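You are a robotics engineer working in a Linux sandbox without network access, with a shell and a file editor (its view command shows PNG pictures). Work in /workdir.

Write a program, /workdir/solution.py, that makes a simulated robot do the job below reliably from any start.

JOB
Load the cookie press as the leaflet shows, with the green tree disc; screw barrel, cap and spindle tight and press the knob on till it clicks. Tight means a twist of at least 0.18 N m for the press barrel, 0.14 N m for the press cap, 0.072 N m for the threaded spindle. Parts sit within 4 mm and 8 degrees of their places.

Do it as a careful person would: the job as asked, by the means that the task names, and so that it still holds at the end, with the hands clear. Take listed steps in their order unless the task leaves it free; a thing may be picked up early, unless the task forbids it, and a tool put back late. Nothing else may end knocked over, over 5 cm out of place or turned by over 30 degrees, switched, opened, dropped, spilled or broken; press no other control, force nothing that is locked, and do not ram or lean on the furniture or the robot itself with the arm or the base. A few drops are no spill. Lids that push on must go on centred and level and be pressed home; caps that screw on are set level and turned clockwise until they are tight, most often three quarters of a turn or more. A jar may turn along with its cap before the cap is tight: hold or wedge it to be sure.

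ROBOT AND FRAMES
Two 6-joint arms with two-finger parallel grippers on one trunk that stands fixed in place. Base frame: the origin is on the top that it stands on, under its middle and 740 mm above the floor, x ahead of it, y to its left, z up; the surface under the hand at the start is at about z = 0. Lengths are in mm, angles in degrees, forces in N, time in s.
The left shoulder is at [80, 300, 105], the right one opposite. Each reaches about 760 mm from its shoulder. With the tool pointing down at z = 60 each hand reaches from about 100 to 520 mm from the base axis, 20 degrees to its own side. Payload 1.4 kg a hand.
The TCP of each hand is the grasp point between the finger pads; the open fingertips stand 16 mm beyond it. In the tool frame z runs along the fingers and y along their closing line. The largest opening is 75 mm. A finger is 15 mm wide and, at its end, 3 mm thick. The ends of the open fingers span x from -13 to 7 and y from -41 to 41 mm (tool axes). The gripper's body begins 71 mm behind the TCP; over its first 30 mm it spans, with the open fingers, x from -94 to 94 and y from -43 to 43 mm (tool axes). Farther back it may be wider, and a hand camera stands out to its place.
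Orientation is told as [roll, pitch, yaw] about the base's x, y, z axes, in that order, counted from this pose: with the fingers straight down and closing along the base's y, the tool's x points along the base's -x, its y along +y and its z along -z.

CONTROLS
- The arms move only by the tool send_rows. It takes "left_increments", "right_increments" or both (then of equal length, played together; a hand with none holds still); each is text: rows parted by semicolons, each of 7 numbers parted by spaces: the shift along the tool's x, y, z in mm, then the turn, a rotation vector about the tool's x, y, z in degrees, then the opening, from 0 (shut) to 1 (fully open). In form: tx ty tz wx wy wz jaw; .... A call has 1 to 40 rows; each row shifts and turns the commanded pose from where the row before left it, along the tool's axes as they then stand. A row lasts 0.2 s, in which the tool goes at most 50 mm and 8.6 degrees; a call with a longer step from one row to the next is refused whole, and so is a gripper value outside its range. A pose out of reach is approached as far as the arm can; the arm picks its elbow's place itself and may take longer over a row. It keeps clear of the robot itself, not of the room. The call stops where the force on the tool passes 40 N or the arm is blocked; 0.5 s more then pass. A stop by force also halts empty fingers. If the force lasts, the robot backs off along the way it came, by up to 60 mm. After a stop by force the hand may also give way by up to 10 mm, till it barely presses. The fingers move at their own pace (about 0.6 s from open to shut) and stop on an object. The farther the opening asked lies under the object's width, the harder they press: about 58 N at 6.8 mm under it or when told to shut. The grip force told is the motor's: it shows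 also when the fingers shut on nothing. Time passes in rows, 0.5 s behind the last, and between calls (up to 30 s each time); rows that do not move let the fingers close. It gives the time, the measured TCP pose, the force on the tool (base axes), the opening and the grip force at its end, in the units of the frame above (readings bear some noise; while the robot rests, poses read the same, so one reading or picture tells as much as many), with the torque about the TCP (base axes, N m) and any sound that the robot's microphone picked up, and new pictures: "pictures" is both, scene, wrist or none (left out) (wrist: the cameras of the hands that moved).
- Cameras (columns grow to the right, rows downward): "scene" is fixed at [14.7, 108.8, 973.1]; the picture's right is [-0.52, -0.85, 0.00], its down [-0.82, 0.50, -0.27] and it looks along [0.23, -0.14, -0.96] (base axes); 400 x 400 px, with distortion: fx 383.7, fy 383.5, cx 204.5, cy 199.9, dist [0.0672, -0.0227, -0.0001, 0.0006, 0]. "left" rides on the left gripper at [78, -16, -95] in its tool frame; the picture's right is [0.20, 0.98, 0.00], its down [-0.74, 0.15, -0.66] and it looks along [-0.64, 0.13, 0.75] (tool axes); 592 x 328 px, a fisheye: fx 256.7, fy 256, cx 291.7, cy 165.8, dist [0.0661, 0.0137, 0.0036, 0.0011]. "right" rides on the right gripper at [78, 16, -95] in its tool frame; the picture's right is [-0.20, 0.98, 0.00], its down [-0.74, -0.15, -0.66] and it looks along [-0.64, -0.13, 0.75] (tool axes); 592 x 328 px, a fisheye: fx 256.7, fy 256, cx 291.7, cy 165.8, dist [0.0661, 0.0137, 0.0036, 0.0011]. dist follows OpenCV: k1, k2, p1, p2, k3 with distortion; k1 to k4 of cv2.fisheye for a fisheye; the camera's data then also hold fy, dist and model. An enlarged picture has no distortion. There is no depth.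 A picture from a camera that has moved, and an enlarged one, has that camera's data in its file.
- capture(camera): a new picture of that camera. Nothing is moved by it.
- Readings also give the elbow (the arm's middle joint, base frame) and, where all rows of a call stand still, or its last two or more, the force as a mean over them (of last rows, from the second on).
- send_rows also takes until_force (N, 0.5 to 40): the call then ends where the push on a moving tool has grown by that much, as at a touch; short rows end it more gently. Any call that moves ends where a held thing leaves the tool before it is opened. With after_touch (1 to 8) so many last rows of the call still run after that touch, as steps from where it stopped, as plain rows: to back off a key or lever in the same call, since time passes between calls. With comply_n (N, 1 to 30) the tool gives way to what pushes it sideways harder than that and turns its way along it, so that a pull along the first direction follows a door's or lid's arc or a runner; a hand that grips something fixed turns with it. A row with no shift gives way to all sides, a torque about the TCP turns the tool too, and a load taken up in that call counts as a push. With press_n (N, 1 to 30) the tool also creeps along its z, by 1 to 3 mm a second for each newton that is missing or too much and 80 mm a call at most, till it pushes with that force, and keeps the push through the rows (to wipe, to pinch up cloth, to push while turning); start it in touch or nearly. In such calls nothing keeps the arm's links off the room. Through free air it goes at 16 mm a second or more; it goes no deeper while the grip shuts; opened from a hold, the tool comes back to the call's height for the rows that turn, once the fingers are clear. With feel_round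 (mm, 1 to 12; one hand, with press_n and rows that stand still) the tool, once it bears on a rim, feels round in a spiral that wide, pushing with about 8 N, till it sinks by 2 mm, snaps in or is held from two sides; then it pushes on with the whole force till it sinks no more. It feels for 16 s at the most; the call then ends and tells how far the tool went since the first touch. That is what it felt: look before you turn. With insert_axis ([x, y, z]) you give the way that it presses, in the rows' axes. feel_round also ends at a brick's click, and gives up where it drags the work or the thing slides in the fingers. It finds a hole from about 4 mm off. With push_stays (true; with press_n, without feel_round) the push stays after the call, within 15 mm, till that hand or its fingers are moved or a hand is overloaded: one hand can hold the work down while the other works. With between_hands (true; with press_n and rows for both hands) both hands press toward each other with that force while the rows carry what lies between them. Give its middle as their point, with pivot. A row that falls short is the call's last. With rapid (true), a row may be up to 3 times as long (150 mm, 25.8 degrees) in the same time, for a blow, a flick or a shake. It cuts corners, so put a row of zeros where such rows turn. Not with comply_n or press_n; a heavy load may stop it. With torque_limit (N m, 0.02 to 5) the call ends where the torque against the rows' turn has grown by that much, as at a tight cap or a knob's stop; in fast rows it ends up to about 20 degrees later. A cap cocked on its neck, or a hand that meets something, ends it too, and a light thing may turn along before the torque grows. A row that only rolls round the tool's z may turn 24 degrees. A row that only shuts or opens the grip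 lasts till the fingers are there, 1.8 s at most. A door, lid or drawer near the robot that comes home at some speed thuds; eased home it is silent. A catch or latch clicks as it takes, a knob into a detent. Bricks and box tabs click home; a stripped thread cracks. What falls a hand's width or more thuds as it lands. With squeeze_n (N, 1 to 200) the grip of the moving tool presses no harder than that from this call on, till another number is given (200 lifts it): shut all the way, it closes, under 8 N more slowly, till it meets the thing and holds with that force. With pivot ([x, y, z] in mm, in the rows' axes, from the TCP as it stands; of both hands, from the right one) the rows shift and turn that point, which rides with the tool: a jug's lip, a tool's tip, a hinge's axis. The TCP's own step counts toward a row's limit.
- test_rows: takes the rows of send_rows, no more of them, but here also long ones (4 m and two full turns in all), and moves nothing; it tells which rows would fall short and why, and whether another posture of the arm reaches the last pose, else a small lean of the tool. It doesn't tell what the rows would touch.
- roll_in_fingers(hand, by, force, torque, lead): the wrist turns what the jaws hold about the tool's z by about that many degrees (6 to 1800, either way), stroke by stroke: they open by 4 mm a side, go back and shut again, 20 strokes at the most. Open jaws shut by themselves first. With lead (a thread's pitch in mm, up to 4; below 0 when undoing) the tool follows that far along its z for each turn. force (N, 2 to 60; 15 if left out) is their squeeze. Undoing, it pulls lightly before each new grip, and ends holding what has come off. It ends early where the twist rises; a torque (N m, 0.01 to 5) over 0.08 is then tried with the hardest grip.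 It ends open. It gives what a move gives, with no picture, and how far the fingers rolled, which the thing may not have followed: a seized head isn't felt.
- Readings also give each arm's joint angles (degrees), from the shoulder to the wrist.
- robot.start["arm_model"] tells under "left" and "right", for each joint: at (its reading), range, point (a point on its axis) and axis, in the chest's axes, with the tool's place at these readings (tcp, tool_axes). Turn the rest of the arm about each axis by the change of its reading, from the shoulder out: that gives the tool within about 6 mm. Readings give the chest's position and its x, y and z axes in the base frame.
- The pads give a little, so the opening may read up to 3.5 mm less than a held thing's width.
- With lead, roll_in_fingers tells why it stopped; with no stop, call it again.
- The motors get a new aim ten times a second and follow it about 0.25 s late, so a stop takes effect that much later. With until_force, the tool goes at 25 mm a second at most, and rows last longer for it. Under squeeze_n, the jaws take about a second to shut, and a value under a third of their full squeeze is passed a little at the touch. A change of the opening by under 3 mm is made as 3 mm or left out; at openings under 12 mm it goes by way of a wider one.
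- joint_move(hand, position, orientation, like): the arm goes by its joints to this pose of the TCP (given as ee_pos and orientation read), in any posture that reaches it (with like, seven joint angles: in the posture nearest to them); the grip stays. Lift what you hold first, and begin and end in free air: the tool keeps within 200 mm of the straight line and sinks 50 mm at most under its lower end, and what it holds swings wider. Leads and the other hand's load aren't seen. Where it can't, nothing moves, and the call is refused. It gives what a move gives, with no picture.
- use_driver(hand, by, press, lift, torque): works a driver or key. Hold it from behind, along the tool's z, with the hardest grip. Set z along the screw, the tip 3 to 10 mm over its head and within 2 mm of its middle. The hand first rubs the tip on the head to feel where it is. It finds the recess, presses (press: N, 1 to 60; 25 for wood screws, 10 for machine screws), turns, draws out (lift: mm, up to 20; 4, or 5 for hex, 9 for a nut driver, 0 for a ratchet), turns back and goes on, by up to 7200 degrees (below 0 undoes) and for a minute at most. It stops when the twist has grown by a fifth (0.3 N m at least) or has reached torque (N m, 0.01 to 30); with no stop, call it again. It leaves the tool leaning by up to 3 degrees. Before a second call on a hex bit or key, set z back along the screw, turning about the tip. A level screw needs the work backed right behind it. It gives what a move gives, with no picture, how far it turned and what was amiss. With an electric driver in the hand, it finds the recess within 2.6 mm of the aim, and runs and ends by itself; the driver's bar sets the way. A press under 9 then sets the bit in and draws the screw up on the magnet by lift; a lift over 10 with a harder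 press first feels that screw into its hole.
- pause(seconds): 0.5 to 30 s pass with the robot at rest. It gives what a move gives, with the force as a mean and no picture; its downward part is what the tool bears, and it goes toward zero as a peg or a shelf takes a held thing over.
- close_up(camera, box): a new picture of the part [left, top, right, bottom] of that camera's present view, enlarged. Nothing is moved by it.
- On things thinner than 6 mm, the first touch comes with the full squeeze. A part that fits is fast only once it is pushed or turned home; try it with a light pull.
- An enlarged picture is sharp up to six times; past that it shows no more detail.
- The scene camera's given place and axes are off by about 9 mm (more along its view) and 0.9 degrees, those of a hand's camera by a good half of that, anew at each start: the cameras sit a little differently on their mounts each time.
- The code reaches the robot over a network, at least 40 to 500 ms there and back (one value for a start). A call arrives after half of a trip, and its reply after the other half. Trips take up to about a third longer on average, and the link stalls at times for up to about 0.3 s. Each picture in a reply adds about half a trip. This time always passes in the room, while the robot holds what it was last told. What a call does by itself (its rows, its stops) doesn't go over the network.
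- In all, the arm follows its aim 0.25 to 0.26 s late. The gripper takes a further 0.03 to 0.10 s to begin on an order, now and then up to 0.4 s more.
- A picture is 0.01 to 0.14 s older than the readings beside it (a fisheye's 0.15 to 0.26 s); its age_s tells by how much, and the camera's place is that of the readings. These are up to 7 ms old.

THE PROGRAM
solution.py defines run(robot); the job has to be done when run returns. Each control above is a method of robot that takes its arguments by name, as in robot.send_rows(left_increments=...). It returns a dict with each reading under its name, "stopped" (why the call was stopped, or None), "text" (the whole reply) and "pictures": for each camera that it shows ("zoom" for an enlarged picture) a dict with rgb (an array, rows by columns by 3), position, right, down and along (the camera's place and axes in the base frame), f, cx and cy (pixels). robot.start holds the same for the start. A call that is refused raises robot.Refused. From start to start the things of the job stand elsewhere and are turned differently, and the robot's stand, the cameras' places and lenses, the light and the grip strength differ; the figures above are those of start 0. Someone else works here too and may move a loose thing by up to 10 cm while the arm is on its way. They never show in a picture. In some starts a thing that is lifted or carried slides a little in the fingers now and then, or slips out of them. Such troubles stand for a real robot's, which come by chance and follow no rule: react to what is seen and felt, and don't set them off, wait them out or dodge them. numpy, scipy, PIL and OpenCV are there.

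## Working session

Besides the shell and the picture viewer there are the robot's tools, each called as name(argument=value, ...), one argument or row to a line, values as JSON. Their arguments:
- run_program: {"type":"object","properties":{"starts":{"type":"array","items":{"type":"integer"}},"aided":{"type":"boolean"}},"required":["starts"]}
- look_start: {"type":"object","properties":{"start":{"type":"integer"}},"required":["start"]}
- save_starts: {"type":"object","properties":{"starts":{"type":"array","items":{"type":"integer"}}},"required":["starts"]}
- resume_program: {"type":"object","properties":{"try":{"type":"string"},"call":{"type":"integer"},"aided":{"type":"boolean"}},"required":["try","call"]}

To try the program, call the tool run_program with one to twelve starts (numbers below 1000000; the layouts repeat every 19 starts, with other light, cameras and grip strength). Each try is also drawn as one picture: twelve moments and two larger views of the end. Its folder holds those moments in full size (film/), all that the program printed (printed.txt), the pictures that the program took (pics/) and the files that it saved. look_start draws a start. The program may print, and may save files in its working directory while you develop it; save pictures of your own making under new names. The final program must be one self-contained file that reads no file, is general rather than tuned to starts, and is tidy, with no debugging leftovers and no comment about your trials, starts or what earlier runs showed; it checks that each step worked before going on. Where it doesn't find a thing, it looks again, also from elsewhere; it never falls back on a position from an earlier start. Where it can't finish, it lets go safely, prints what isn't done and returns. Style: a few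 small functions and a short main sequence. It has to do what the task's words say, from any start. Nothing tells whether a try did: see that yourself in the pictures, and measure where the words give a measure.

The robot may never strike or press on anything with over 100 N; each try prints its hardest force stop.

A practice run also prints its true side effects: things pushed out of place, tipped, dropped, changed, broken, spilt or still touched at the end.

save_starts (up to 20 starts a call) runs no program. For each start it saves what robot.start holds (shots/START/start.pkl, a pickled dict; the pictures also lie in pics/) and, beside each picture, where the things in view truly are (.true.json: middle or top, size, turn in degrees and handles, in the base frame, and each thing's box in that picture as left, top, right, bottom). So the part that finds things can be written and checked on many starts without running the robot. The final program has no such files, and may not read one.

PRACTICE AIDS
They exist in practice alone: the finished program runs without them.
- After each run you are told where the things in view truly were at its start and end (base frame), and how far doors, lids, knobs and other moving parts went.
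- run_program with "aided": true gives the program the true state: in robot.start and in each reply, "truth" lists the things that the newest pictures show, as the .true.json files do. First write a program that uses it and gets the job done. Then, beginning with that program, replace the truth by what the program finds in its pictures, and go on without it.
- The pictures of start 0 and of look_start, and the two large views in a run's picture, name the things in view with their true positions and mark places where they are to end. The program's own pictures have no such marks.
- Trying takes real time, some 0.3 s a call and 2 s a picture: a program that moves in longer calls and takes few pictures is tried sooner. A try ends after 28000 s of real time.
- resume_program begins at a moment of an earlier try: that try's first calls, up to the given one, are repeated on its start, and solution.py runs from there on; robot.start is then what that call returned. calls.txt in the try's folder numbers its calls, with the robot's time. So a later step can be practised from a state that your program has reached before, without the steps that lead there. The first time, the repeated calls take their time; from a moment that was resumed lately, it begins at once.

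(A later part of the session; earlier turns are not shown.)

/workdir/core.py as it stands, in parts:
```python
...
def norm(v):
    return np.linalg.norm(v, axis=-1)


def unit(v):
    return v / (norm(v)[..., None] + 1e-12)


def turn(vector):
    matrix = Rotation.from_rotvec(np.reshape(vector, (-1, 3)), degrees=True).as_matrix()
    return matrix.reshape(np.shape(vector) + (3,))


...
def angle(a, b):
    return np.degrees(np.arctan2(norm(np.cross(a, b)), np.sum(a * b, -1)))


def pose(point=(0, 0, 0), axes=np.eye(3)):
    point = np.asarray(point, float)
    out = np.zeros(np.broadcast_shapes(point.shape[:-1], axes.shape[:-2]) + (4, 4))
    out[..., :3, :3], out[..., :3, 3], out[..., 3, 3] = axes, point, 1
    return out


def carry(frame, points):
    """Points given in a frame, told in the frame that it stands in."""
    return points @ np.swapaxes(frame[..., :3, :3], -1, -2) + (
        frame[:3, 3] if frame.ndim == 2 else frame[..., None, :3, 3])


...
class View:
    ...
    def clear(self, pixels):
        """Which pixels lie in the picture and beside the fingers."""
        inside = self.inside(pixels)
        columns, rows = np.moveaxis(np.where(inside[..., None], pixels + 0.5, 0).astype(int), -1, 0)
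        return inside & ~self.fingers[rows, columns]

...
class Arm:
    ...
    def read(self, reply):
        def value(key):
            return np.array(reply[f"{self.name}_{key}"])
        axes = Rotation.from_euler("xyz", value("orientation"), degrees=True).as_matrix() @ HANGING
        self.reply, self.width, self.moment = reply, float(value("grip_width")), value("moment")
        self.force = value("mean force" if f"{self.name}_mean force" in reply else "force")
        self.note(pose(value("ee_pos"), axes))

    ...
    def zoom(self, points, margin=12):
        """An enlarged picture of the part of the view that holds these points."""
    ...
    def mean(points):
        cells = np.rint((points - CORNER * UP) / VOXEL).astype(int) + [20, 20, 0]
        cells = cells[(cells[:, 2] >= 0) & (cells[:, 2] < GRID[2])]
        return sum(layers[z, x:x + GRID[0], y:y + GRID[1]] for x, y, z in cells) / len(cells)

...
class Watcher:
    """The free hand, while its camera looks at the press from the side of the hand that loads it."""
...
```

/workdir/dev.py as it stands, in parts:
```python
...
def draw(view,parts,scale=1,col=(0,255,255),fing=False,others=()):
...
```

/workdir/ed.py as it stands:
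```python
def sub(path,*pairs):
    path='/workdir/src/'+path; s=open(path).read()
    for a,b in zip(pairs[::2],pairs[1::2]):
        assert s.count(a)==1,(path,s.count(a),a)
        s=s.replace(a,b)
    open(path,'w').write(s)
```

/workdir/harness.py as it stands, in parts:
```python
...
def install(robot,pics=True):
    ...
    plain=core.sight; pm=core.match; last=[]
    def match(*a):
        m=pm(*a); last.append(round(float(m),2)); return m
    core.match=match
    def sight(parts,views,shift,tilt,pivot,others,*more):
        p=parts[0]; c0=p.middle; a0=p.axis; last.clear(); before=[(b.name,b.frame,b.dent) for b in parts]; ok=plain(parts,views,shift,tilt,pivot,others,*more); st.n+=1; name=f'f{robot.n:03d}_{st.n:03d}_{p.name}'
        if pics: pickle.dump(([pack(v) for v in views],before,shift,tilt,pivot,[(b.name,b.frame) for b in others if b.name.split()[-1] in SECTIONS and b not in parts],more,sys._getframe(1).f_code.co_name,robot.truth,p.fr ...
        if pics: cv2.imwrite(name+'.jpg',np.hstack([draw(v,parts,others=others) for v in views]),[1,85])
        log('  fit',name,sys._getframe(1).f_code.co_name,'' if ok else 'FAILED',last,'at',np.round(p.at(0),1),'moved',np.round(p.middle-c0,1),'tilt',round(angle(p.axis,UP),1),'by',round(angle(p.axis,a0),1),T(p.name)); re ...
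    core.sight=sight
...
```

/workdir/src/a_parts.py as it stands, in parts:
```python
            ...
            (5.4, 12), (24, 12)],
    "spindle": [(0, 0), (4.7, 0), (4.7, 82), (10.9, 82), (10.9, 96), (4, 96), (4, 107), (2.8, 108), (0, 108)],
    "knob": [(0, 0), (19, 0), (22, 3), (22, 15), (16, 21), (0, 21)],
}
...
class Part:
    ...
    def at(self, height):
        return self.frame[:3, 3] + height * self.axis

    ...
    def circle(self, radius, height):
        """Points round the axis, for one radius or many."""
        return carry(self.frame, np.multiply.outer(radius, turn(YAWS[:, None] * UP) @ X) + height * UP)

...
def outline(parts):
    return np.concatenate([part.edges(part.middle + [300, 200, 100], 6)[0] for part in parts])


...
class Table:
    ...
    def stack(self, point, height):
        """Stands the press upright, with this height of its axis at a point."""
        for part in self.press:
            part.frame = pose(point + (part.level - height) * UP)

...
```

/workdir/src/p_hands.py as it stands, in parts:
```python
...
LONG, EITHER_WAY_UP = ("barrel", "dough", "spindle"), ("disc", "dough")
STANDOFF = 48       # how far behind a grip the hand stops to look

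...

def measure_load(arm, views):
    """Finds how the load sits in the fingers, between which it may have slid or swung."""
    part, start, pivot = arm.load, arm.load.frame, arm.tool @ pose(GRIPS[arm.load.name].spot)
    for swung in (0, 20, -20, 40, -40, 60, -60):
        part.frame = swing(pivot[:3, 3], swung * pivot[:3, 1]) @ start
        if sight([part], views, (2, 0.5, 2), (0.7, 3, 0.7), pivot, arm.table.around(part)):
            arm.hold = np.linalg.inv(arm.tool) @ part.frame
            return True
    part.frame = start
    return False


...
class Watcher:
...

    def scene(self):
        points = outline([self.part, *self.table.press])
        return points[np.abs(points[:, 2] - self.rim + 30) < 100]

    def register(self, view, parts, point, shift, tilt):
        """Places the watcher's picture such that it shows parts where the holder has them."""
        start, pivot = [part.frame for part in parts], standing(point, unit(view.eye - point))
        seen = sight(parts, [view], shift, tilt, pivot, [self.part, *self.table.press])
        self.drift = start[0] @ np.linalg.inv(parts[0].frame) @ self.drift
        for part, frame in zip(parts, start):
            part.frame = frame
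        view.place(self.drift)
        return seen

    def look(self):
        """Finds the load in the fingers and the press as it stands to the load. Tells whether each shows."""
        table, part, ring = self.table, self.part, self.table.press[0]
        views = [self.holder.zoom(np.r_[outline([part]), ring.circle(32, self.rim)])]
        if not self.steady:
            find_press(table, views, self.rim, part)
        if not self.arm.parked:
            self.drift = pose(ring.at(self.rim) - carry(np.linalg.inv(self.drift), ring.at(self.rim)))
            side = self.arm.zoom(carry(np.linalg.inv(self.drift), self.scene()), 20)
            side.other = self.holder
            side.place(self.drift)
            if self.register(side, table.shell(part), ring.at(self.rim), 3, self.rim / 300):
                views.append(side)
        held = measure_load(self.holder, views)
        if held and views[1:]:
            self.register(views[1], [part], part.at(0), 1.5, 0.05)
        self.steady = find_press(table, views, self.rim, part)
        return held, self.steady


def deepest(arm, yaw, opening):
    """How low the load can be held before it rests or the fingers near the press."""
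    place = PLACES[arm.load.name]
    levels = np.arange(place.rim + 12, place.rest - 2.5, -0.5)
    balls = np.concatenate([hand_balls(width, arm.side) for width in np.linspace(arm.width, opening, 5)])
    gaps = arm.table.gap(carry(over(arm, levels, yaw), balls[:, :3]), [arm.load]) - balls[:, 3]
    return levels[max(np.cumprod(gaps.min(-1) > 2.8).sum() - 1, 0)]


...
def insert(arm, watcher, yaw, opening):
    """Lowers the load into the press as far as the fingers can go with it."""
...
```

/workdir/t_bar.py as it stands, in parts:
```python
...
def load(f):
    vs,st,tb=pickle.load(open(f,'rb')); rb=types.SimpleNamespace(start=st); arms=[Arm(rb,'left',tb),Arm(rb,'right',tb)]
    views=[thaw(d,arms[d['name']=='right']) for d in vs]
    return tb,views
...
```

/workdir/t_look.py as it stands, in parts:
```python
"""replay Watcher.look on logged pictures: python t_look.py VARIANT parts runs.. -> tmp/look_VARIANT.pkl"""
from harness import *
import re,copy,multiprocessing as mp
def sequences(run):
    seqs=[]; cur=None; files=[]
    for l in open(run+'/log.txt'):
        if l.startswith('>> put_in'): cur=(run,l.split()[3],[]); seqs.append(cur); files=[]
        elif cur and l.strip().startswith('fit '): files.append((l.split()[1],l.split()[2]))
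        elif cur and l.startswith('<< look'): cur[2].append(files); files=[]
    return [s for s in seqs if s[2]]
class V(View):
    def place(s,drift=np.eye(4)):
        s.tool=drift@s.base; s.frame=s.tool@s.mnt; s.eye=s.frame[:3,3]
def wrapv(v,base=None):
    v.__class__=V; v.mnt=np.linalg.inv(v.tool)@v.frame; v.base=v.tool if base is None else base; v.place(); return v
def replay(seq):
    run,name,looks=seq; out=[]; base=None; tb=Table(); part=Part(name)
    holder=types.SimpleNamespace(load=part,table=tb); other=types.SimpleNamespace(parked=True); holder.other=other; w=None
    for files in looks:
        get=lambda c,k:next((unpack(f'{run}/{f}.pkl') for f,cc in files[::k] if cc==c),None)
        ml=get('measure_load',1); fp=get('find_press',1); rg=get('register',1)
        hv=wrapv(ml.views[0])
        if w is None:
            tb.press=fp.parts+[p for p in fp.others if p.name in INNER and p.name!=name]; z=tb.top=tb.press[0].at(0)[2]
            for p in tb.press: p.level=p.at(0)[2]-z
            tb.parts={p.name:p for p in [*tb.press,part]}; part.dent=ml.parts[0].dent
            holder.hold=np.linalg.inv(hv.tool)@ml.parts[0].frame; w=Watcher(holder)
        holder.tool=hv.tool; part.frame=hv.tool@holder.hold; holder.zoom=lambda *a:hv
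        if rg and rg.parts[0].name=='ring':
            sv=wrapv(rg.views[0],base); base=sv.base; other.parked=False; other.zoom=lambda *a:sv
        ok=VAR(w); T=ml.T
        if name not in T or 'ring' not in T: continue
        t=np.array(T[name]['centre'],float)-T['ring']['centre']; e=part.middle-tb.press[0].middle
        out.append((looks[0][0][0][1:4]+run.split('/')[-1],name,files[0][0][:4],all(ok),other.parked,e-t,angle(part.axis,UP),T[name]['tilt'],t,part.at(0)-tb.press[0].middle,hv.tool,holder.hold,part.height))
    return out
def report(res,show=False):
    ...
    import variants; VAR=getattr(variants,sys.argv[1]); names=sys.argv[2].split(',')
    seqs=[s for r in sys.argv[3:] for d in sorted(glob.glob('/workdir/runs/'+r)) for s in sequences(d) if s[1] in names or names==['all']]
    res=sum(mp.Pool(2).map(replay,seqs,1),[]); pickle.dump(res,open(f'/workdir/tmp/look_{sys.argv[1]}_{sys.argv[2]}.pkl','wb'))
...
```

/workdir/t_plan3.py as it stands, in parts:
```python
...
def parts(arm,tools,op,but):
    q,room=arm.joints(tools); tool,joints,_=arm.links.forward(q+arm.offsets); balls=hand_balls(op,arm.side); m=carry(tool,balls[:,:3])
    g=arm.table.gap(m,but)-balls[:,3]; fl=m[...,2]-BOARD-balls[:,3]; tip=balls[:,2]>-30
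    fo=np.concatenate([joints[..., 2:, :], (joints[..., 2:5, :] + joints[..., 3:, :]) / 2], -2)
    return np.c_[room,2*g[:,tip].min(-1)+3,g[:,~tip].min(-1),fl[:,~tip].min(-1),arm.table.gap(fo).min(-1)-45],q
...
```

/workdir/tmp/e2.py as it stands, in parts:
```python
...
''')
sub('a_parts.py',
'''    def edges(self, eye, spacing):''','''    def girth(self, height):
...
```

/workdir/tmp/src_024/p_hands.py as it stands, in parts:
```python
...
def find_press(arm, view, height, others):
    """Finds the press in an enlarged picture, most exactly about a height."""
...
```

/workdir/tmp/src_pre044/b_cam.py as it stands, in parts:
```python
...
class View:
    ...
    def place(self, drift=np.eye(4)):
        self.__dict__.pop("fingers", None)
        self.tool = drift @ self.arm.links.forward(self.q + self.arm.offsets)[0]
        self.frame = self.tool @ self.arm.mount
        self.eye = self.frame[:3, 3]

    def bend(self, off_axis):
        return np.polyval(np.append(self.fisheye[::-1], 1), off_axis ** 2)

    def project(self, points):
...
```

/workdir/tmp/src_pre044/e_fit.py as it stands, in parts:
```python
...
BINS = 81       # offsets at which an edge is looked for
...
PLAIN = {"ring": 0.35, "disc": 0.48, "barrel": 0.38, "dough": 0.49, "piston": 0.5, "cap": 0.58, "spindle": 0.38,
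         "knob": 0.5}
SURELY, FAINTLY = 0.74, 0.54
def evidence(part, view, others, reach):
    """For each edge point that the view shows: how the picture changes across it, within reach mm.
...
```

```bash
cd /workdir; cat > t_show.py <<'E'
from t_look import *
np.set_printoptions(linewidth=250,precision=1,suppress=True)
names=sys.argv[1].split(','); out={}
for v in sys.argv[2:]:
  for f in sorted(glob.glob(f'tmp/look_{v}_*.pkl'),key=os.path.getmtime):
    res=[x for x in pickle.load(open(f,'rb')) if x[1] in names]; seqs=[]
    for x in res:
        if not seqs or x[0][-11:]!=seqs[-1][-1][0][-11:] or x[1]!=seqs[-1][-1][1] or int(x[2][1:])-int(seqs[-1][-1][2][1:])>14: seqs.append([])
        seqs[-1].append(x)
    for r in seqs:
        ax=unit(np.median([x[11][:3,2] for x in r],0)); y=unit(r[-1][10][:3,1]*[1,1,0]); B=np.array([np.cross(y,UP),y,UP])
        e=[B@(x[9]-(x[8]-x[12]/2*x[10][:3,:3]@ax)) for x in r]
        out[(r[0][1],r[0][0][-11:],r[0][2],v)]=' '.join(['%4.1f,%4.1f,%4.1f%s'%(*a,' |' if x[3] else '!|') for a,x in zip(e,r)][:9])
for k in sorted(out): print(k[0][:3],k[1][-2:],k[2],k[3].ljust(3),out[k])
E
python t_show.py barrel,cap old v1z v3z
```

```text
bar 69 f118 old  2.6, 0.7, 0.2 |  1.7, 0.4,-0.6 |  2.0,-0.1,-1.2 |  2.2,-0.6,-0.9 |  1.8,-0.2,-1.2 |  2.1,-0.8,-0.5 |  0.1,-1.4,-1.5 |  0.1,-0.3,-1.2 |  0.3,-1.1,-1.0 |
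bar 69 f118 v1z  2.1, 0.6, 0.5 |  1.3,-0.1,-0.7 |  1.5,-0.1,-1.1 |  1.6,-0.2,-1.2 |  1.6, 0.1,-1.0 |  1.3,-0.5,-0.3 | -0.3,-1.0,-1.2 |  0.2,-0.8,-1.0 |  0.4,-0.3,-0.5 |
bar 69 f118 v3z  3.8, 0.8, 0.3 |  2.9, 0.3,-0.7 |  3.1,-0.1,-1.4 |  3.2,-1.1,-1.2 |  3.2,-0.1,-1.3 |  3.1,-0.7,-0.5 |  1.1,-1.6,-1.6 |  1.2,-0.3,-1.1 |  1.6,-0.1,-0.7 |
bar 66 f106 old  2.0,-0.4,-1.0 |  1.1, 0.1,-1.3 |  1.8, 0.1,-1.0 |  1.4,-0.3,-0.9 |  2.5,-1.4,-3.7 |
bar 66 f106 v1z  0.9,-0.3,-0.7 |  0.3,-0.4,-0.9 |  0.1,-2.3,-7.8 |  0.9,-0.8,-0.5 | -0.1,-2.0,-0.5 |
bar 66 f106 v3z  2.0,-0.4,-1.0 |  1.1, 0.1,-1.3 |  1.7, 0.2,-0.9 |  1.4,-0.4,-1.0 |  2.3,-1.5,-3.9 |
bar 68 f106 old  2.4, 0.2,-1.0 |  1.7, 0.0,-1.0 |  1.2,-0.7,-1.6 |  1.5, 0.5,-1.9 |  1.9, 0.3,-2.3 |  1.3,-0.2,-1.0 |  2.0, 0.0,-2.4 |
bar 68 f106 v1z  1.2, 0.1,-0.6 |  1.2, 0.5,-0.9 |  1.9, 0.8,-2.4 |  1.5, 1.5,-2.5 | -0.5,-0.5,-0.5 |  1.6, 1.0,-1.9 |  0.0, 0.1,-0.8 |
bar 68 f106 v3z  2.1, 0.0,-1.0 |  1.8, 0.4,-1.1 |  0.9,-0.7,-1.4 |  1.2, 0.4,-1.5 |  1.4, 0.4,-1.8 |  1.1,-0.7,-0.6 | -0.8,-2.9,-0.5 |
bar 69 f075 old  2.2, 0.1,-0.2 |  2.1,-0.5,-0.3 |  1.8,-0.9,-0.3 |  1.7,-0.1,-0.8 |  0.9,-0.7,-0.4 |
bar 69 f075 v1z  2.5, 0.1,-0.2 |  2.1,-0.5,-0.4 |  2.1,-1.0,-0.6 |  1.9, 0.3,-0.5 |  1.2, 0.9, 0.8 |
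bar 69 f075 v3z  2.3, 1.2, 0.6 |  1.8,-0.5,-0.4 |  1.8,-0.6,-0.4 |  1.6, 0.3,-0.6 |  1.2, 2.2,-0.4 |
bar 70 f097 old -0.8, 1.4,-0.7 | -0.7, 2.7, 0.2 | -0.2, 1.5,-0.0 |  0.3, 1.3,-0.7 | -1.0, 0.5,-0.4 | -1.4, 0.2,-0.6 |  0.5, 0.5,-2.9 |
bar 70 f097 v1z -1.3, 2.3,-0.2 | -0.6, 1.9,-0.0 | -0.9, 1.5,-0.0 | -1.7, 2.3,-0.2 | -1.3, 1.3, 0.0 | -2.1, 1.1,-0.0 | -1.6, 0.6,-0.9 |
bar 70 f097 v3z -1.5, 1.2,-1.0 | -1.4, 2.7,-0.1 | -1.1, 1.4,-0.2 | -1.4, 2.9, 0.5 | -0.8, 1.9, 0.8 | -1.9, 1.0,-0.0 | -0.3, 1.4,-0.6 |
bar 71 f154 old  2.2, 0.4,-1.4 |  2.2, 0.8,-1.0 |  1.8, 0.1,-0.7 |  1.8, 0.8,-1.0 |  2.1, 0.9,-1.4 |  1.9,-0.5,-1.3 |  2.0,-0.7,-1.8 |  2.2, 1.9,-3.0 |
bar 71 f154 v1z  1.0, 0.6,-0.9 |  0.1, 1.1, 0.2 |  1.1, 0.9,-8.8 |  0.6, 0.9,-0.2 |  1.0, 0.1,-0.9 |  2.1,-0.6,-1.5 |  0.5, 0.6,-1.0 | -0.4, 2.1, 0.2 |
bar 71 f154 v3z  2.2, 0.3,-1.4 |  1.9, 0.7,-0.6 |  1.7, 0.1,-0.7 |  1.7, 0.8,-0.8 |  2.6,-0.7,-1.8 |  1.4, 1.1,-0.6 |  1.9, 0.7,-1.3 | -0.6, 4.9,-0.1 |
bar 75 f086 old -0.3, 2.6,-0.7 |  0.6, 1.9,-0.9 |  0.5,-0.5,-2.1 |  0.8,-1.7,-2.6 |  2.0,-2.1,-3.0 |  2.9,-2.5,-3.7 |  3.8,-1.6,-3.8 |  5.1,-0.6,-4.3 |
bar 75 f086 v1z  1.7, 5.6, 0.1!|  2.6, 5.4,-0.6!|  0.1, 0.0,-0.6 |  0.1, 0.3,-0.4 |  0.3,-0.0,-0.7 | -1.1, 0.5, 0.1 | -0.9, 1.2,-0.3 | -0.8, 1.4, 0.1 |
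bar 75 f086 v3z -0.3, 2.5,-0.7 |  1.1, 0.8,-1.6 |  0.5, 0.6,-1.2 |  0.5, 0.3,-1.1 |  1.3,-0.3,-1.3 |  1.9,-3.8,-3.2 |  3.3,-1.4,-3.3 |  4.9,-1.3,-5.4 |
bar 75 f201 old  1.2, 1.1,-1.0 |  1.2, 0.4,-1.9 |  0.9, 0.4,-0.8 |  0.7, 1.4,-0.7 |  2.1, 0.3,-7.1 |
bar 75 f201 v1z  0.8, 1.7,-0.4 |  0.0, 1.3,-0.3 |  0.4, 0.9, 0.1 |  0.4, 2.1,-0.1 |  0.4, 2.8,-0.1 |
bar 75 f201 v3z  0.7, 1.1,-1.0 |  0.5, 0.2,-1.5 |  0.7,-0.3,-1.1 |  0.4, 1.1,-0.9 | -0.3, 3.3,-1.7 |
bar 76 f268 old -0.2, 1.0,-1.0 |  0.2, 0.7,-0.3 |  0.4, 0.5,-0.5 |  0.1, 0.9,-0.1 | -1.1, 1.1,-1.0 | -0.3, 0.3,-0.6 | -0.4, 1.3,-0.4 | -1.3, 0.4,-1.4 |
bar 76 f268 v1z -0.5, 0.9,-0.4 | -0.1, 1.6,-0.4 |  0.1, 1.1,-0.8 | -0.7, 1.5,-0.6 | -0.8, 0.7,-1.0 | -0.7, 1.0,-0.7 | -0.4, 1.2,-0.8 | -0.1, 1.1,-1.0 |
bar 76 f268 v3z -0.3, 1.0,-1.2 |  0.1, 1.1,-0.4 |  0.3, 0.5,-0.5 | -0.1, 0.8,-0.2 | -0.9, 1.0,-0.9 | -0.6, 0.4,-0.6 |  0.1, 0.9,-0.3 |  0.1, 1.0,-1.3 |
bar 79 f082 old  1.5, 0.9,-1.1 |  1.2, 0.8,-0.1 |  0.7, 0.9,-0.6 |  1.5, 0.4,-0.9 |  0.3, 0.6,-0.1 |  0.7, 0.4,-0.5 |  1.1, 0.7,-0.2 |
bar 79 f082 v1z  1.9,-0.2,-0.4!|  1.3,-0.4, 0.6 |  1.2, 1.1,-0.6 |  1.9, 1.3,-1.2 |  1.0, 0.3,-0.1 |  1.4, 0.2,-0.2 |  1.1, 0.2, 0.0 |
bar 79 f082 v3z  1.9, 0.7,-1.0 |  1.4, 0.6,-0.1 |  1.3, 1.1,-0.7 |  1.3, 0.1,-1.0 |  0.8, 0.6,-0.3 |  0.8, 0.2,-0.4 |  1.4, 0.7,-2.3 |
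cap 66 f323 old -0.5,-1.2,-0.4 | -0.6,-0.1,-0.5 | -0.9,-0.5,-0.0 | -0.3,-0.5,-0.7 |  0.1,-1.1,-0.0 |
cap 66 f323 v1z -1.1,-1.3,-0.9 | -0.9,-0.2,-1.2 | -1.0,-0.5,-0.5 | -0.7,-0.4,-1.2 |  0.2,-1.8,-0.7 |
cap 66 f323 v3z -0.7,-1.1,-0.2 | -0.6,-0.1,-0.3 | -0.8,-0.2, 0.1 | -0.4,-0.3,-0.5 |  0.0,-1.0,-0.1 |
cap 68 f345 old -0.7,-0.3,-0.0 | -0.3,-0.0,-0.0 | -0.1,-0.8,-0.0 | -0.7,-1.0,-1.4 |  0.3,-1.1,-0.4 |
cap 68 f345 v1z -0.6,-1.1,-0.7 | -0.4,-0.8,-1.0 | -0.6,-2.0,-1.1 | -1.1,-1.7,-7.9 | -0.4,-1.2,-1.9 |
cap 68 f345 v3z -0.6,-0.2,-0.0 | -0.1,-0.1,-0.1 | -0.1,-0.7,-0.2 | -0.8,-1.2,-1.6 |  0.1,-0.9,-0.7 |
cap 69 f241 old  0.5,-0.9,-1.2 |  0.1,-0.2,-0.8 | -0.2,-0.5,-0.3 | -0.2,-0.6,-0.9 |  0.3,-0.1, 0.1 |  1.4,-3.4,-2.0 |
cap 69 f241 v1z  0.8,-1.3,-1.5 |  0.4,-1.5,-1.7 | -0.3,-1.7,-1.2 |  3.1,-1.1,-14.3 |  0.0,-2.3,-1.7 |  0.5,-6.4,-4.9 |
cap 69 f241 v3z  0.6,-1.0,-1.3 |  0.3,-0.2,-1.1 | -0.4,-0.4,-0.4 | -0.4,-0.7,-1.0 |  0.4,-0.6,-0.2 |  0.4,-3.4,-2.0 |
cap 70 f297 old  0.3,-0.7,-0.4 |  0.6,-0.2,-0.4 |  0.2,-0.7,-0.7 |  0.3,-0.5,-0.4 |  0.5,-1.0,-0.6 | -0.0,-3.0,-1.6 |
cap 70 f297 v1z  0.5,-1.5,-1.2 |  0.3,-1.6,-1.8 |  0.0,-2.4,-2.2 |  0.1,-1.8,-1.7 |  0.2,-2.2,-1.8 |  0.0,-2.8,-2.1 |
cap 70 f297 v3z  0.5,-0.6,-0.5 |  0.5,-1.9,-1.5 |  0.4,-1.2,-1.2 |  0.3,-0.6,-0.6 |  0.4,-1.0,-0.8 |  0.1,-3.0,-1.5 |
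cap 71 f397 old  0.8, 0.3,-1.4 | -0.5, 0.2,-0.0 | -0.3, 0.0,-0.5 |  0.0,-0.3,-0.3 | -0.1, 0.2,-0.3 | -0.5,-0.1,-0.4 | -1.6, 3.4,-1.9 |  1.1, 0.4,-0.0 | -0.2, 1.0,-0.5 |
cap 71 f397 v1z  0.2, 0.8,-1.9 | -1.0, 3.0,-1.9 | -0.6, 1.7,-2.0 | -0.5, 1.5,-1.9 | -0.5, 2.3,-2.0 | -0.8, 1.7,-1.9 | -5.6,-1.0,-7.1 | -0.5, 4.6,-2.6 | -1.3, 5.6,-3.5 |
cap 71 f397 v3z  0.8, 0.3,-1.4 | -0.3, 0.2,-0.2 | -0.7, 1.8,-1.8 | -0.9, 3.3,-2.7 | -0.9, 3.8,-2.5 | -1.2, 3.2,-2.3 | -1.6, 5.5,-3.2 | -1.0, 6.6,-3.5 | -1.4, 6.6,-3.9 |
cap 76 f508 old -0.7,-0.9,-1.2 | -0.1,-0.5,-0.1 | -0.4,-0.2,-0.7 | -0.8,-3.7,-1.5 |
cap 76 f508 v1z -0.5,-1.7,-1.5 | -0.1,-1.4,-0.9 | -0.4,-1.5,-1.7 | -0.7,-3.4,-2.0 |
cap 76 f508 v3z -0.7,-1.1,-1.2 | -0.2,-0.8,-0.2 | -0.4,-0.3,-0.7 | -0.7,-3.7,-1.4 |
cap 79 f308 old  0.3,-0.0,-0.8 |  0.1,-0.3,-0.7 |  0.7,-0.4,-0.1 |  0.4,-1.2,-0.7 | -0.4,-0.4,-0.8 |  0.5,-2.5,-0.8 |
cap 79 f308 v1z  0.4,-0.5,-1.0 |  0.3,-1.4,-1.8 |  0.8,-1.4,-0.7 |  0.2,-2.0,-1.7 | -0.4,-1.0,-1.3 |  0.1,-3.2,-2.4 |
cap 79 f308 v3z  0.3,-0.1,-0.8 |  0.2, 0.1,-0.8 |  0.7,-0.4,-0.2 |  0.4,-1.8,-1.1 | -0.4,-0.5,-0.7 |  0.6,-2.4,-0.8 |
```

```bash
cd /workdir; cp -r src tmp/src_044; cat > /tmp/e1.py <<'E'
import sys; sys.path.insert(0,'/workdir')
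from ed import sub
sub('b_cam.py','''        self.frame = self.tool @ self.arm.mount
        self.eye = self.frame[:3, 3]
''','''        self.frame = self.tool @ self.arm.mount

    @property
    def eye(self):
        return self.frame[:3, 3]
''')
s=open('/workdir/src/e_fit.py').read()
i=s.index('def match(')
s=s[:i]+'''def gather(parts, views, others, anchors, reach):
    """The evidence on parts in views. With anchors, the last view moves with the parts and is judged by these."""
    others, still = [*parts, *others], views[:-1] if anchors else views
    found = [evidence(part, view, others, reach) for part in parts for view in still]
    for anchor in anchors:
        strength, points, normals = evidence(anchor, views[-1], others, reach)
        found.append((strength, points, -normals))
    return map(np.concatenate, zip(*found))


def match(parts, views, others, reach, anchors=()):
    """How well the parts' edges meet those in the views, against what lies within reach mm of them."""
    strength, _, _ = gather(parts, views, others, anchors, reach)
    middle = strength[:, BINS // 2 - 6:BINS // 2 + 7]
    return np.sum(middle.max(1) - np.median(strength, 1)) / (len(strength) + 25 * len(views))


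def fit(parts, views, shift, tilt, pivot, others=(), anchors=(), rounds=(1, 0.5, 0.25, 0.12)):
    """Moves parts, as one body, to where their edges best meet those in the views.

    They may lie off by about shift along and tilt about the pivot's axes.
    """
    spread, random = np.r_[shift * np.ones(3), tilt * np.ones(3)] + 1e-3, np.random.default_rng(0)
    size = max(norm(part.middle - pivot[:3, 3]) + max(part.height / 2, part.radius) for part in parts or anchors)
    gone = np.zeros(6)
    for share in rounds:
        scatter = spread * share
        reach = max(2.5 * scatter[:3].max() + np.radians(scatter[3:].max()) * size, 1.5)
        strength, points, normals = gather(parts, views, others, anchors, reach)
        if len(strength) < 20:
            return
        table = np.pad(strength - np.percentile(strength, 30, axis=1, keepdims=True), ((0, 0), (1, 1)))
        levers = np.radians(np.cross(points - pivot[:3, 3], normals))
        slopes = np.c_[normals @ pivot[:3, :3], levers @ pivot[:3, :3]] * (BINS - 1) / 2 / reach
        step, cover = np.zeros(6), np.diag(scatter ** 2)
        for _ in range(8):
            steps = random.multivariate_normal(step, cover, 400, method="eigh")
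            bins = np.clip(steps @ slopes.T + (BINS + 2) / 2, 0, BINS + 1).astype(int)
            merit = table[np.arange(len(table)), bins].mean(1)
            best = steps[np.argsort(merit - 0.002 * np.sum(((gone + steps) / spread) ** 2, -1))[-30:]]
            step, cover = best.mean(0), np.cov(best.T) + 0.05 * cover
        gone += step
        motion = pivot @ pose(step[:3], turn(step[3:])) @ np.linalg.inv(pivot)
        pivot = motion @ pivot
        for body in parts + views[-1:] * bool(anchors):
            body.frame = motion @ body.frame


def sight(parts, views, shift, tilt, pivot, others, least=FAINTLY, anchors=()):
    """Fits parts to enlarged pictures, first close by and then farther off. False if these don't show them."""
    bodies = parts + views[-1:] * bool(anchors)
    start = [body.frame for body in bodies]
    best, carried = (least * PLAIN[(parts or anchors)[0].name], start), np.linalg.inv(start[0]) @ pivot
    for scale in (1, 3):
        if scale > 1:
            fit(parts, views, scale * np.array(shift), scale * np.array(tilt), pivot, others, anchors, (1, 0.6, 0.35))
        fit(parts, views, shift, tilt, bodies[0].frame @ carried, others, anchors)
        gone = np.linalg.solve(pivot, bodies[0].frame @ carried)[:3, 3]
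        merit = match(parts, views, others, 3, anchors) - 0.01 * norm(gone / shift) - 0.005 * (scale - 1)
        best = max(best, (merit, [body.frame for body in bodies]), key=lambda option: option[0])
        for body, frame in zip(bodies, start):
            body.frame = frame
    for body, frame in zip(bodies, best[1]):
        body.frame = frame
    return best[1] is not start


'''
open('/workdir/src/e_fit.py','w').write(s)
s=open('/workdir/src/p_hands.py').read()
i=s.index('    def scene(self):'); j=s.index('def deepest(')
s=s[:i]+'''    def scene(self):
        points = outline([self.part, *self.table.press])
        return points[(np.abs(points[:, 2] - self.rim + 30) < 100) | (self.part.name == "barrel")]

    def align(self, parts, views, anchors, shift, tilt):
        """Moves the watcher's picture, and parts of the press with it, till it shows anchors as the holder has them."""
        table, side = self.table, views[-1]
        start, spot = side.frame, table.press[0].at(self.rim)
        seen = sight(parts, views, shift, tilt, pose(spot), [self.part, *table.press], anchors=anchors)
        self.drift = side.frame @ np.linalg.inv(start) @ self.drift
        side.place(self.drift)
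        table.stack(table.press[0].at(self.rim), self.rim)
        return seen

    def look(self):
        """Finds the load in the fingers and the press as it stands to the load. Tells whether each shows."""
        table, part, ring, shell = self.table, self.part, self.table.press[0], self.table.shell(None)
        views = [self.holder.zoom(np.r_[outline([part]), ring.circle(32, self.rim)])]
        if not self.arm.parked:
            if not self.steady:
                find_press(table, views, self.rim, part)
            measure_load(self.holder, views, SWINGS[:1])
            self.drift = pose(ring.at(self.rim) - carry(np.linalg.inv(self.drift), ring.at(self.rim)))
            side = self.arm.zoom(carry(np.linalg.inv(self.drift), self.scene()), 20)
            side.other = self.holder
            side.place(self.drift)
            if self.align([], [side], shell, 3, self.rim / 300):
                views.append(side)
                self.align(shell, views, [part], 1.2 if self.steady else 2.5, 0)
        held = measure_load(self.holder, views)
        both = held and len(views) > 1
        self.steady = (both and self.align(shell, views, [part], 0.8, 0)) or find_press(table, views, self.rim, part)
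        return held, self.steady


'''+s[j:]
s=s.replace('def measure_load(arm, views):','def measure_load(arm, views, swings=SWINGS):').replace('for swung in (0, 20, -20, 40, -40, 60, -60):','for swung in swings:')
s=s.replace('STANDOFF = 48 ','SWINGS = (0, 20, -20, 40, -40, 60, -60)     # how far a load may have swung between the fingers\nSTANDOFF = 48 ')
open('/workdir/src/p_hands.py','w').write(s)
sub('a_parts.py','''    "spindle": [(0, 0), (4.7, 0), (4.7, 82), (10.9, 82), (10.9, 96), (4, 96), (4, 107), (2.8, 108), (0, 108)],
''','''    "spindle": [(0, 0), *((4 + k % 2, 2 * k) for k in range(41)), (4, 82), (10.9, 82), (10.9, 96), (4, 96), (4, 107),
                (2.8, 108), (0, 108)],
''')
E
python /tmp/e1.py; sh build.sh; cat ed.py; cat dev.py | head -70; grep -n "eye" dev.py off.py harness.py t_look.py dry.py
```

```text
def sub(path,*pairs):
    path='/workdir/src/'+path; s=open(path).read()
    for a,b in zip(pairs[::2],pairs[1::2]):
        assert s.count(a)==1,(path,s.count(a),a)
        s=s.replace(a,b)
    open(path,'w').write(s)
"""dev harness: logs every call to log.txt and keeps replies in log.pkl"""
import sys; sys.path.insert(0,'/workdir')
import pickle, time, traceback, numpy as np
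import core
from core import *
np.set_printoptions(precision=2,suppress=True,linewidth=220)
F=None
def log(*a):
    global F
    if F is None: F=open('log.txt','w')
    print(*a,file=F,flush=True)
def extra(r): return [l for l in r['text'].split('\n') if not l.startswith(('left_','right_','chest','clock')) and 'allow a turn' not in l and 'times; it has' not in l]
def short(n): return n.replace('press ','').replace('chilled ','').replace('threaded ','').replace('nose ','').replace(' log','').replace('tree ','')
def truth(r): return {short(t['name']):t for t in r.get('truth',[])}
class Spy:
    def __init__(s,robot): s.robot=robot; s.start=robot.start; s.Refused=robot.Refused; s.n=0; s.clock=0; s.truth=truth(robot.start)
    def __getattr__(s,name):
        def call(**kw):
            r=getattr(s.robot,name)(**kw); s.n+=1; s.clock=r.get('clock',s.clock); new=truth(r)
            for k,t in new.items():
                if k in s.truth and t['centre'][2]<70 and s.truth[k]['centre'][2]<70 and norm(np.subtract(t['centre'],s.truth[k]['centre']))>20: log('** MOVED',k,s.n,s.truth[k]['centre'],t['centre'],t['tilt'])
            s.truth.update(new)
            h=[k[:-11] for k in kw if k.endswith('_increments')] or ([kw['hand']] if 'hand' in kw else [])
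            o={k:v for k,v in kw.items() if not k.endswith('_increments') and k!='pictures'}
            if h:
                h=h[0]; n=kw.get(h+'_increments','').count(';')+1
                log(f' #{s.n} {s.clock} {h[0]} n{n}',o or '',r[h+'_ee_pos'],r[h+'_orientation'],'F',r.get(h+'_mean force',r[h+'_force']),r[h+'_moment'],'w',r[h+'_grip_width'],r[h+'_finger_force'],r['stopped'] or '',extra(r) or '')
            return r
        return call
def freeze(v):
    d={k:x for k,x in v.__dict__.items() if k not in ('tones','fingers','hues')}; a=d.pop('arm'); d['name']=a.name; d['offsets']=a.offsets; d['mount']=a.mount; return d
def thaw(d,arm=None):
    v=View.__new__(View); v.__dict__.update(d); v.arm=arm; v.grain=d.get('grain',1.0); return v

def true_part(T,name,yawsign=1):
    t=T[name]; p=Part(name); c=np.array(t['centre'],float); ax=UP
    p.frame=standing(c-ax*p.height/2,ax); return p
def draw(view,parts,scale=1,col=(0,255,255),fing=False,others=()):
    im=cv2.resize(view.rgb[...,::-1].copy(),None,fx=scale,fy=scale,interpolation=cv2.INTER_CUBIC)
    if fing:
        m=cv2.resize(view.fingers.astype(np.uint8),None,fx=scale,fy=scale); cv2.drawContours(im,cv2.findContours(m,cv2.RETR_LIST,cv2.CHAIN_APPROX_NONE)[0],-1,(255,0,255),1)
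    for p in parts:
        P,_=p.edges(view.eye,2.0); px=view.project(P); ok=view.clear(px)
        for b in [*parts,*others]: ok&=~b.hides(P,view.eye)
        for u in (px[ok]+0.5)*scale-0.5: cv2.circle(im,tuple(int(v) for v in u*8),6,col,-1,cv2.LINE_AA,3)
    return im
dev.py:43:        P,_=p.edges(view.eye,2.0); px=view.project(P); ok=view.clear(px)
dev.py:44:        for b in [*parts,*others]: ok&=~b.hides(P,view.eye)
t_look.py:12:    def place(s,drift=np.eye(4)):
t_look.py:13:        s.tool=drift@s.base; s.frame=s.tool@s.mnt; s.eye=s.frame[:3,3]
```

```bash
cd /workdir; python - <<'E'
s=open('t_look.py').read()
s=s.replace("; s.eye=s.frame[:3,3]","")
s=s.replace("rg=get('register',1)","rg=get('register',1) or get('align',1)")
s=s.replace("sv=wrapv(rg.views[0],base)","sv=wrapv(rg.views[-1],base)")
open('t_look.py','w').write(s)
s=open('harness.py').read()
s=s.replace("""def sight(parts,views,shift,tilt,pivot,others,*more):
        p=parts[0];""","""def sight(parts,views,shift,tilt,pivot,others,*more,anchors=()):
        moving=parts; parts=parts or anchors; eye0=views[-1].eye; p=parts[0];""")
s=s.replace("ok=plain(parts,views,shift,tilt,pivot,others,*more);","ok=plain(moving,views,shift,tilt,pivot,others,*more,anchors=anchors);")
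s=s.replace("draw(v,parts,others=others)","draw(v,[*moving,*anchors],others=others)")
s=s.replace("np.round(p.middle-c0,1),'tilt'","np.round(p.middle-c0 if moving else views[-1].eye-eye0,1),'tilt'")
open('harness.py','w').write(s)
open('variants.py','w').write('''from harness import *
def new(w): return Watcher.look(w)
''')
E
export OMP_NUM_THREADS=1; time python t_look.py new barrel,spindle,cap '044_*' 2>&1 | tail;  python t_show.py barrel,cap,spindle new
```

```text
barrel 60 fail 0 lat mean 1.66 p90 2.39 max 7.02 scatter 0.77 z -1.69 sd 2.70 scatter 1.58 worst 70f116:2.5 68f125:2.2 70f097:1.8 69f075:1.6 75f123:1.5 66f106:1.2
cap 45 fail 0 lat mean 0.81 p90 1.49 max 2.33 scatter 0.45 z -1.00 sd 0.56 scatter 0.33 worst 71f431:1.2 68f352:1.0 68f364:0.9 69f241:0.9 71f436:0.8 79f333:0.7
spindle 43 fail 0 lat mean 1.46 p90 2.49 max 3.42 scatter 0.45 z -0.20 sd 0.25 scatter 0.23 worst 71f532:1.2 68f443:1.0 71f557:1.0 69f361:0.8 76f596:0.7 66f431:0.7
bar 66 f106 new  1.3, 0.9,-1.4 |  0.3,-0.1,-1.0 |  0.6,-0.0,-0.4 |  0.4,-1.0, 0.0 |  1.6,-1.0,-0.5 |
bar 68 f106 new  2.1, 0.4,-1.0 |  1.8, 0.6,-1.0 |  0.8,-0.4,-1.6 |  2.9, 2.0,-3.1 |  1.5, 0.1,-1.5 |  1.1,-0.7,-0.7 |  1.6, 0.3,-1.4 |
bar 69 f075 new  2.5, 0.6, 0.2 |  2.2,-0.9,-0.6 |  2.1,-1.2,-0.6 |  2.0,-0.1,-0.8 |  0.6,-0.5,-0.1 |
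bar 70 f097 new -1.9, 0.1,-1.6 | -1.1, 1.7,-0.3 | -0.8, 2.2, 0.4 | -1.1, 4.2, 1.4 | -1.1, 2.0, 0.6 | -2.0, 1.1, 0.1 | -0.7, 0.4,-1.1 |
bar 71 f154 new  1.7,-0.0,-1.3 |  1.3, 0.1,-0.5 |  2.2, 0.4,-9.0 |  2.1, 0.7,-9.9 |  1.8, 0.5,-9.8 |  1.9, 0.8,-9.4 |  1.5, 0.7,-9.9 |  1.7, 1.5,-8.6 |
bar 75 f086 new  0.9,-0.6,-1.8 |  1.4,-0.3,-1.6 |  1.2,-1.3,-1.7 |  1.0,-0.5,-1.0 |  1.5,-0.4,-1.1 | -0.2,-0.3,-0.8 | -0.1, 0.5,-0.8 | -0.0, 0.6,-0.9 |
bar 75 f201 new  1.3, 1.0,-1.0 |  0.5, 0.9,-1.0 |  0.8, 0.3,-0.4 |  0.8, 1.2,-0.7 |  2.5, 0.3,-3.5 |
bar 76 f268 new -1.1, 1.0,-1.3 | -0.0, 1.3,-0.4 |  0.6, 0.6,-0.3 | -0.2, 1.1,-0.2 | -0.3, 0.4,-0.7 | -0.4, 0.5,-0.6 |  0.0, 0.6,-0.3 | -5.6, 4.2,-1.6 |
bar 79 f082 new  1.8, 0.9,-1.0 |  1.5, 0.3,-0.1 |  0.8, 1.2,-0.8 |  1.6, 0.7,-0.9 |  0.6, 0.3,-0.2 |  1.4, 0.5,-0.4 |  0.7, 1.0,-1.5 |
cap 66 f323 new -0.6,-1.2,-0.4 | -0.4,-0.2,-0.6 | -0.7,-0.4,-0.2 | -0.3,-0.5,-0.7 |  0.3,-1.1,-1.5 |
cap 68 f345 new -0.1,-0.4,-0.2 |  0.1, 0.6,-0.3 | -0.0,-0.4,-0.3 | -0.2, 0.6,-1.1 | -0.3,-0.8,-1.8 |
cap 69 f241 new  1.0,-0.9,-1.3 |  0.5,-0.2,-1.2 |  0.0,-0.4,-0.6 | -0.2,-0.7,-1.4 |  0.4,-0.3,-0.6 |  0.9,-1.5,-2.4 |
cap 70 f297 new  0.6,-0.6,-0.8 |  0.6,-0.2,-1.2 |  0.3,-1.0,-1.6 |  0.4,-0.6,-1.1 |  0.5,-0.7,-1.1 |  0.2,-1.1,-1.4 |
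cap 71 f397 new  0.6, 0.2,-1.2 | -0.2, 0.2,-0.3 |  0.1, 0.2,-1.1 |  0.2,-0.2,-0.7 |  0.1, 0.4,-1.0 | -0.3, 0.3,-1.1 | -0.8, 1.4,-1.7 |  0.2, 0.7,-0.4 | -0.3, 1.1,-1.0 |
cap 76 f508 new -0.3,-0.9,-1.4 |  0.0,-0.6,-0.5 | -0.3,-0.3,-1.1 | -0.5,-1.9,-1.2 |
cap 79 f308 new  0.5,-0.0,-0.9 |  0.2, 0.1,-1.1 |  0.8,-0.3,-0.3 |  0.4,-0.2,-0.8 | -0.3,-0.3,-1.0 |  0.2,-2.3,-2.0 |
spi 66 f431 new -1.0,-1.4, 0.0 | -0.8,-0.9, 0.3 | -0.4,-0.8,-0.4 | -0.5,-1.1,-0.3 | -0.3,-0.6,-0.3 | -0.4,-1.2,-0.5 |
spi 68 f443 new  0.7,-1.3,-0.7 |  0.5,-0.5,-0.4 |  0.3,-0.3,-0.4 |  0.1,-0.8,-0.2 |  0.1,-0.3,-0.2 |  0.3,-0.4,-0.4 |
spi 69 f342 new -1.2,-1.8,-0.7 | -1.3,-1.7,-0.0 | -1.6,-1.9,-0.2 | -1.2,-1.0,-0.1 | -0.3,-3.3,-0.2 |
spi 70 f398 new -0.6,-1.3,-0.0 | -0.2,-1.2,-0.2 | -0.5,-1.0,-0.0 | -0.2,-1.2, 0.1 | -0.6,-1.0,-0.2 |  0.2,-0.8,-0.3 | -0.1,-0.9,-0.7 | -1.9,-2.2,-0.2 |
spi 71 f532 new  0.3,-2.5,-0.0 | -0.2,-1.3, 0.1 | -0.5,-1.8, 0.1 | -0.3,-1.4, 0.1 |  0.9,-1.1,-0.0 |  0.1,-1.2,-0.2 |  0.4,-1.0,-0.8 | -0.5,-2.9,-0.1 |
spi 76 f596 new -0.2,-1.9,-0.3 | -1.0,-0.8, 0.0 | -0.3,-1.2,-0.4 | -1.0,-1.2, 0.2 | -0.1,-1.1,-0.2 | -0.5,-1.5,-0.5 | -1.7,-3.0,-0.3 |
spi 79 f412 new -0.5,-0.5,-0.0 | -0.0,-0.8,-0.0 | -1.4,-0.9, 0.0 |
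real	6m23.526s
user	11m22.578s
sys	0m1.328s
```

```bash
cd /workdir; cat > t_dbg.py <<'E'
"""python t_dbg.py run part first-look-call : replay one sequence with logs and overlays"""
import t_look,variants
from t_look import *
t_look.VAR=variants.new
os.makedirs('tmp/dbg',exist_ok=True); [os.remove(f) for f in glob.glob('tmp/dbg/*')]
seq=[s for s in sequences('/workdir/runs/'+sys.argv[1]) if s[1]==sys.argv[2]][int(sys.argv[3])]
plain=core.sight; pm=core.match; last=[]; n=[0]
def match(*a):
    m=pm(*a); last.append(round(float(m),2)); return m
core.match=match
def sight(parts,views,shift,tilt,pivot,others,*more,anchors=()):
    b=(parts or views)[0]; f=b.frame; last.clear(); ok=plain(parts,views,shift,tilt,pivot,others,*more,anchors=anchors); n[0]+=1
    print(n[0],sys._getframe(1).f_code.co_name,[p.name for p in parts],len(views),ok,last,np.round(carry(b.frame@np.linalg.inv(f),pivot[:3,3])-pivot[:3,3],1),round(angle(b.frame[:3,2],f[:3,2]),1))
    cv2.imwrite(f'tmp/dbg/{n[0]:02d}.jpg',np.hstack([draw(v,[*parts,*anchors],others=others) for v in views])); return ok
core.sight=sight
a,b=(int(x) for x in sys.argv[4:6]) if len(sys.argv)>4 else (0,99)
report(replay((*seq[:2],seq[2][a:b])),True)
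E
export OMP_NUM_THREADS=1; python t_dbg.py 044_start71 barrel 0 0 3 & python t_dbg.py 044_start76 barrel 0 6 8 >tmp/o76.txt; wait; cat tmp/o76.txt
```

```text
1 find_press ['ring'] 1 True [0.22, 0.22] [ 2.4 -5.9 -0.1] 0.0
2 measure_load ['barrel'] 1 True [0.32, 0.24] [-0.4 -0.5  0.1] 0.5
3 align [] 1 True [0.36, 0.36] [ 1.3 -3.7  1.3] 0.0
4 align ['ring'] 2 True [0.27, 0.27] [ 0.  -0.1 -0.9] 0.0
5 measure_load ['barrel'] 2 True [0.33, 0.33] [-0. -0. -0.] 0.1
6 align ['ring'] 2 True [0.26, 0.26] [-0.  0.  0.] 0.0
7 measure_load ['barrel'] 1 True [0.27, 0.27] [ 0.4 -0.1  0.1] 0.9
8 align [] 1 True [0.38, 0.38] [-0.9 -0.5 -0.5] 0.0
9 align ['ring'] 2 True [0.31, 0.31] [-0.6  0.1 -0.8] 0.0
10 measure_load ['barrel'] 2 True [0.31, 0.31] [-0.3  0.1 -0.1] 0.7
11 align ['ring'] 2 True [0.35, 0.35] [-0.1  0.  -0.1] 0.0
12 measure_load ['barrel'] 1 True [0.23, 0.26] [ 0.1  0.2 -2.7] 2.3
13 align [] 1 True [0.35, 0.35] [ 0.1 -0.2  0.8] 0.0
14 align ['ring'] 2 True [0.24, 0.28] [ 0.4 -0.2  5.3] 0.0
15 measure_load ['barrel'] 2 True [0.27, 0.27] [-0.6  0.1 -0.4] 1.1
16 align ['ring'] 2 True [0.31, 0.31] [ 0.1 -0.  -0.1] 0.0
154044_start71 [ 1.5 -1.1 -1.3] [ 1.3 -0.7 -0.5] [ 2.1 -1.1 -9. ]
barrel 3 fail 0 lat mean 1.88 p90 2.29 max 2.41 scatter 0.26 z -3.62 sd 3.83 scatter 0.35 worst 71f161:0.4 71f154:0.0 71f167:0.0
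1 find_press ['ring'] 1 True [0.48, 0.49] [-0.8 -0.1 -0.3] 0.8
2 measure_load ['barrel'] 1 True [0.45, 0.43] [0.1 0.1 0.3] 0.1
3 align [] 1 True [0.4, 0.4] [ 0.5  0.4 -1. ] 0.0
4 align ['ring'] 2 True [0.43, 0.43] [0.1 0.3 0.2] 0.0
5 measure_load ['barrel'] 2 True [0.43, 0.43] [-0.1 -0.2  0. ] 0.7
6 align ['ring'] 2 True [0.43, 0.43] [ 0.  -0.1 -0.1] 0.0
7 measure_load ['barrel'] 1 True [0.48, 0.46] [ 1.   1.8 -1.2] 1.1
8 align [] 1 True [0.29, 0.29] [-1.9  2.2  1.1] 0.0
9 align ['ring'] 2 True [0.3, 0.3] [-1.7 -2.3 -0.6] 0.0
10 measure_load ['barrel'] 2 True [0.36, 0.37] [0.3 0.2 0. ] 0.6
11 align ['ring'] 2 True [0.29, 0.29] [-0.2 -0.2  0. ] 0.0
305044_start76 [ 0.6 -0.7 -0.4] [ 5.6  2.9 -1.8]
barrel 2 fail 0 lat mean 3.65 p90 5.82 max 6.36 scatter 2.20 z -1.12 sd 0.71 scatter 0.36 worst 76f305:3.1 76f308:0.0
```

```bash
cd /workdir; export OMP_NUM_THREADS=1; python t_dbg.py 044_start71 barrel 0 0 3 >/dev/null; cd tmp; python ../mont.py m.png 2 0.6 dbg/07.jpg dbg/11.jpg dbg/12.jpg dbg/16.jpg
```

```text
(no output)
```

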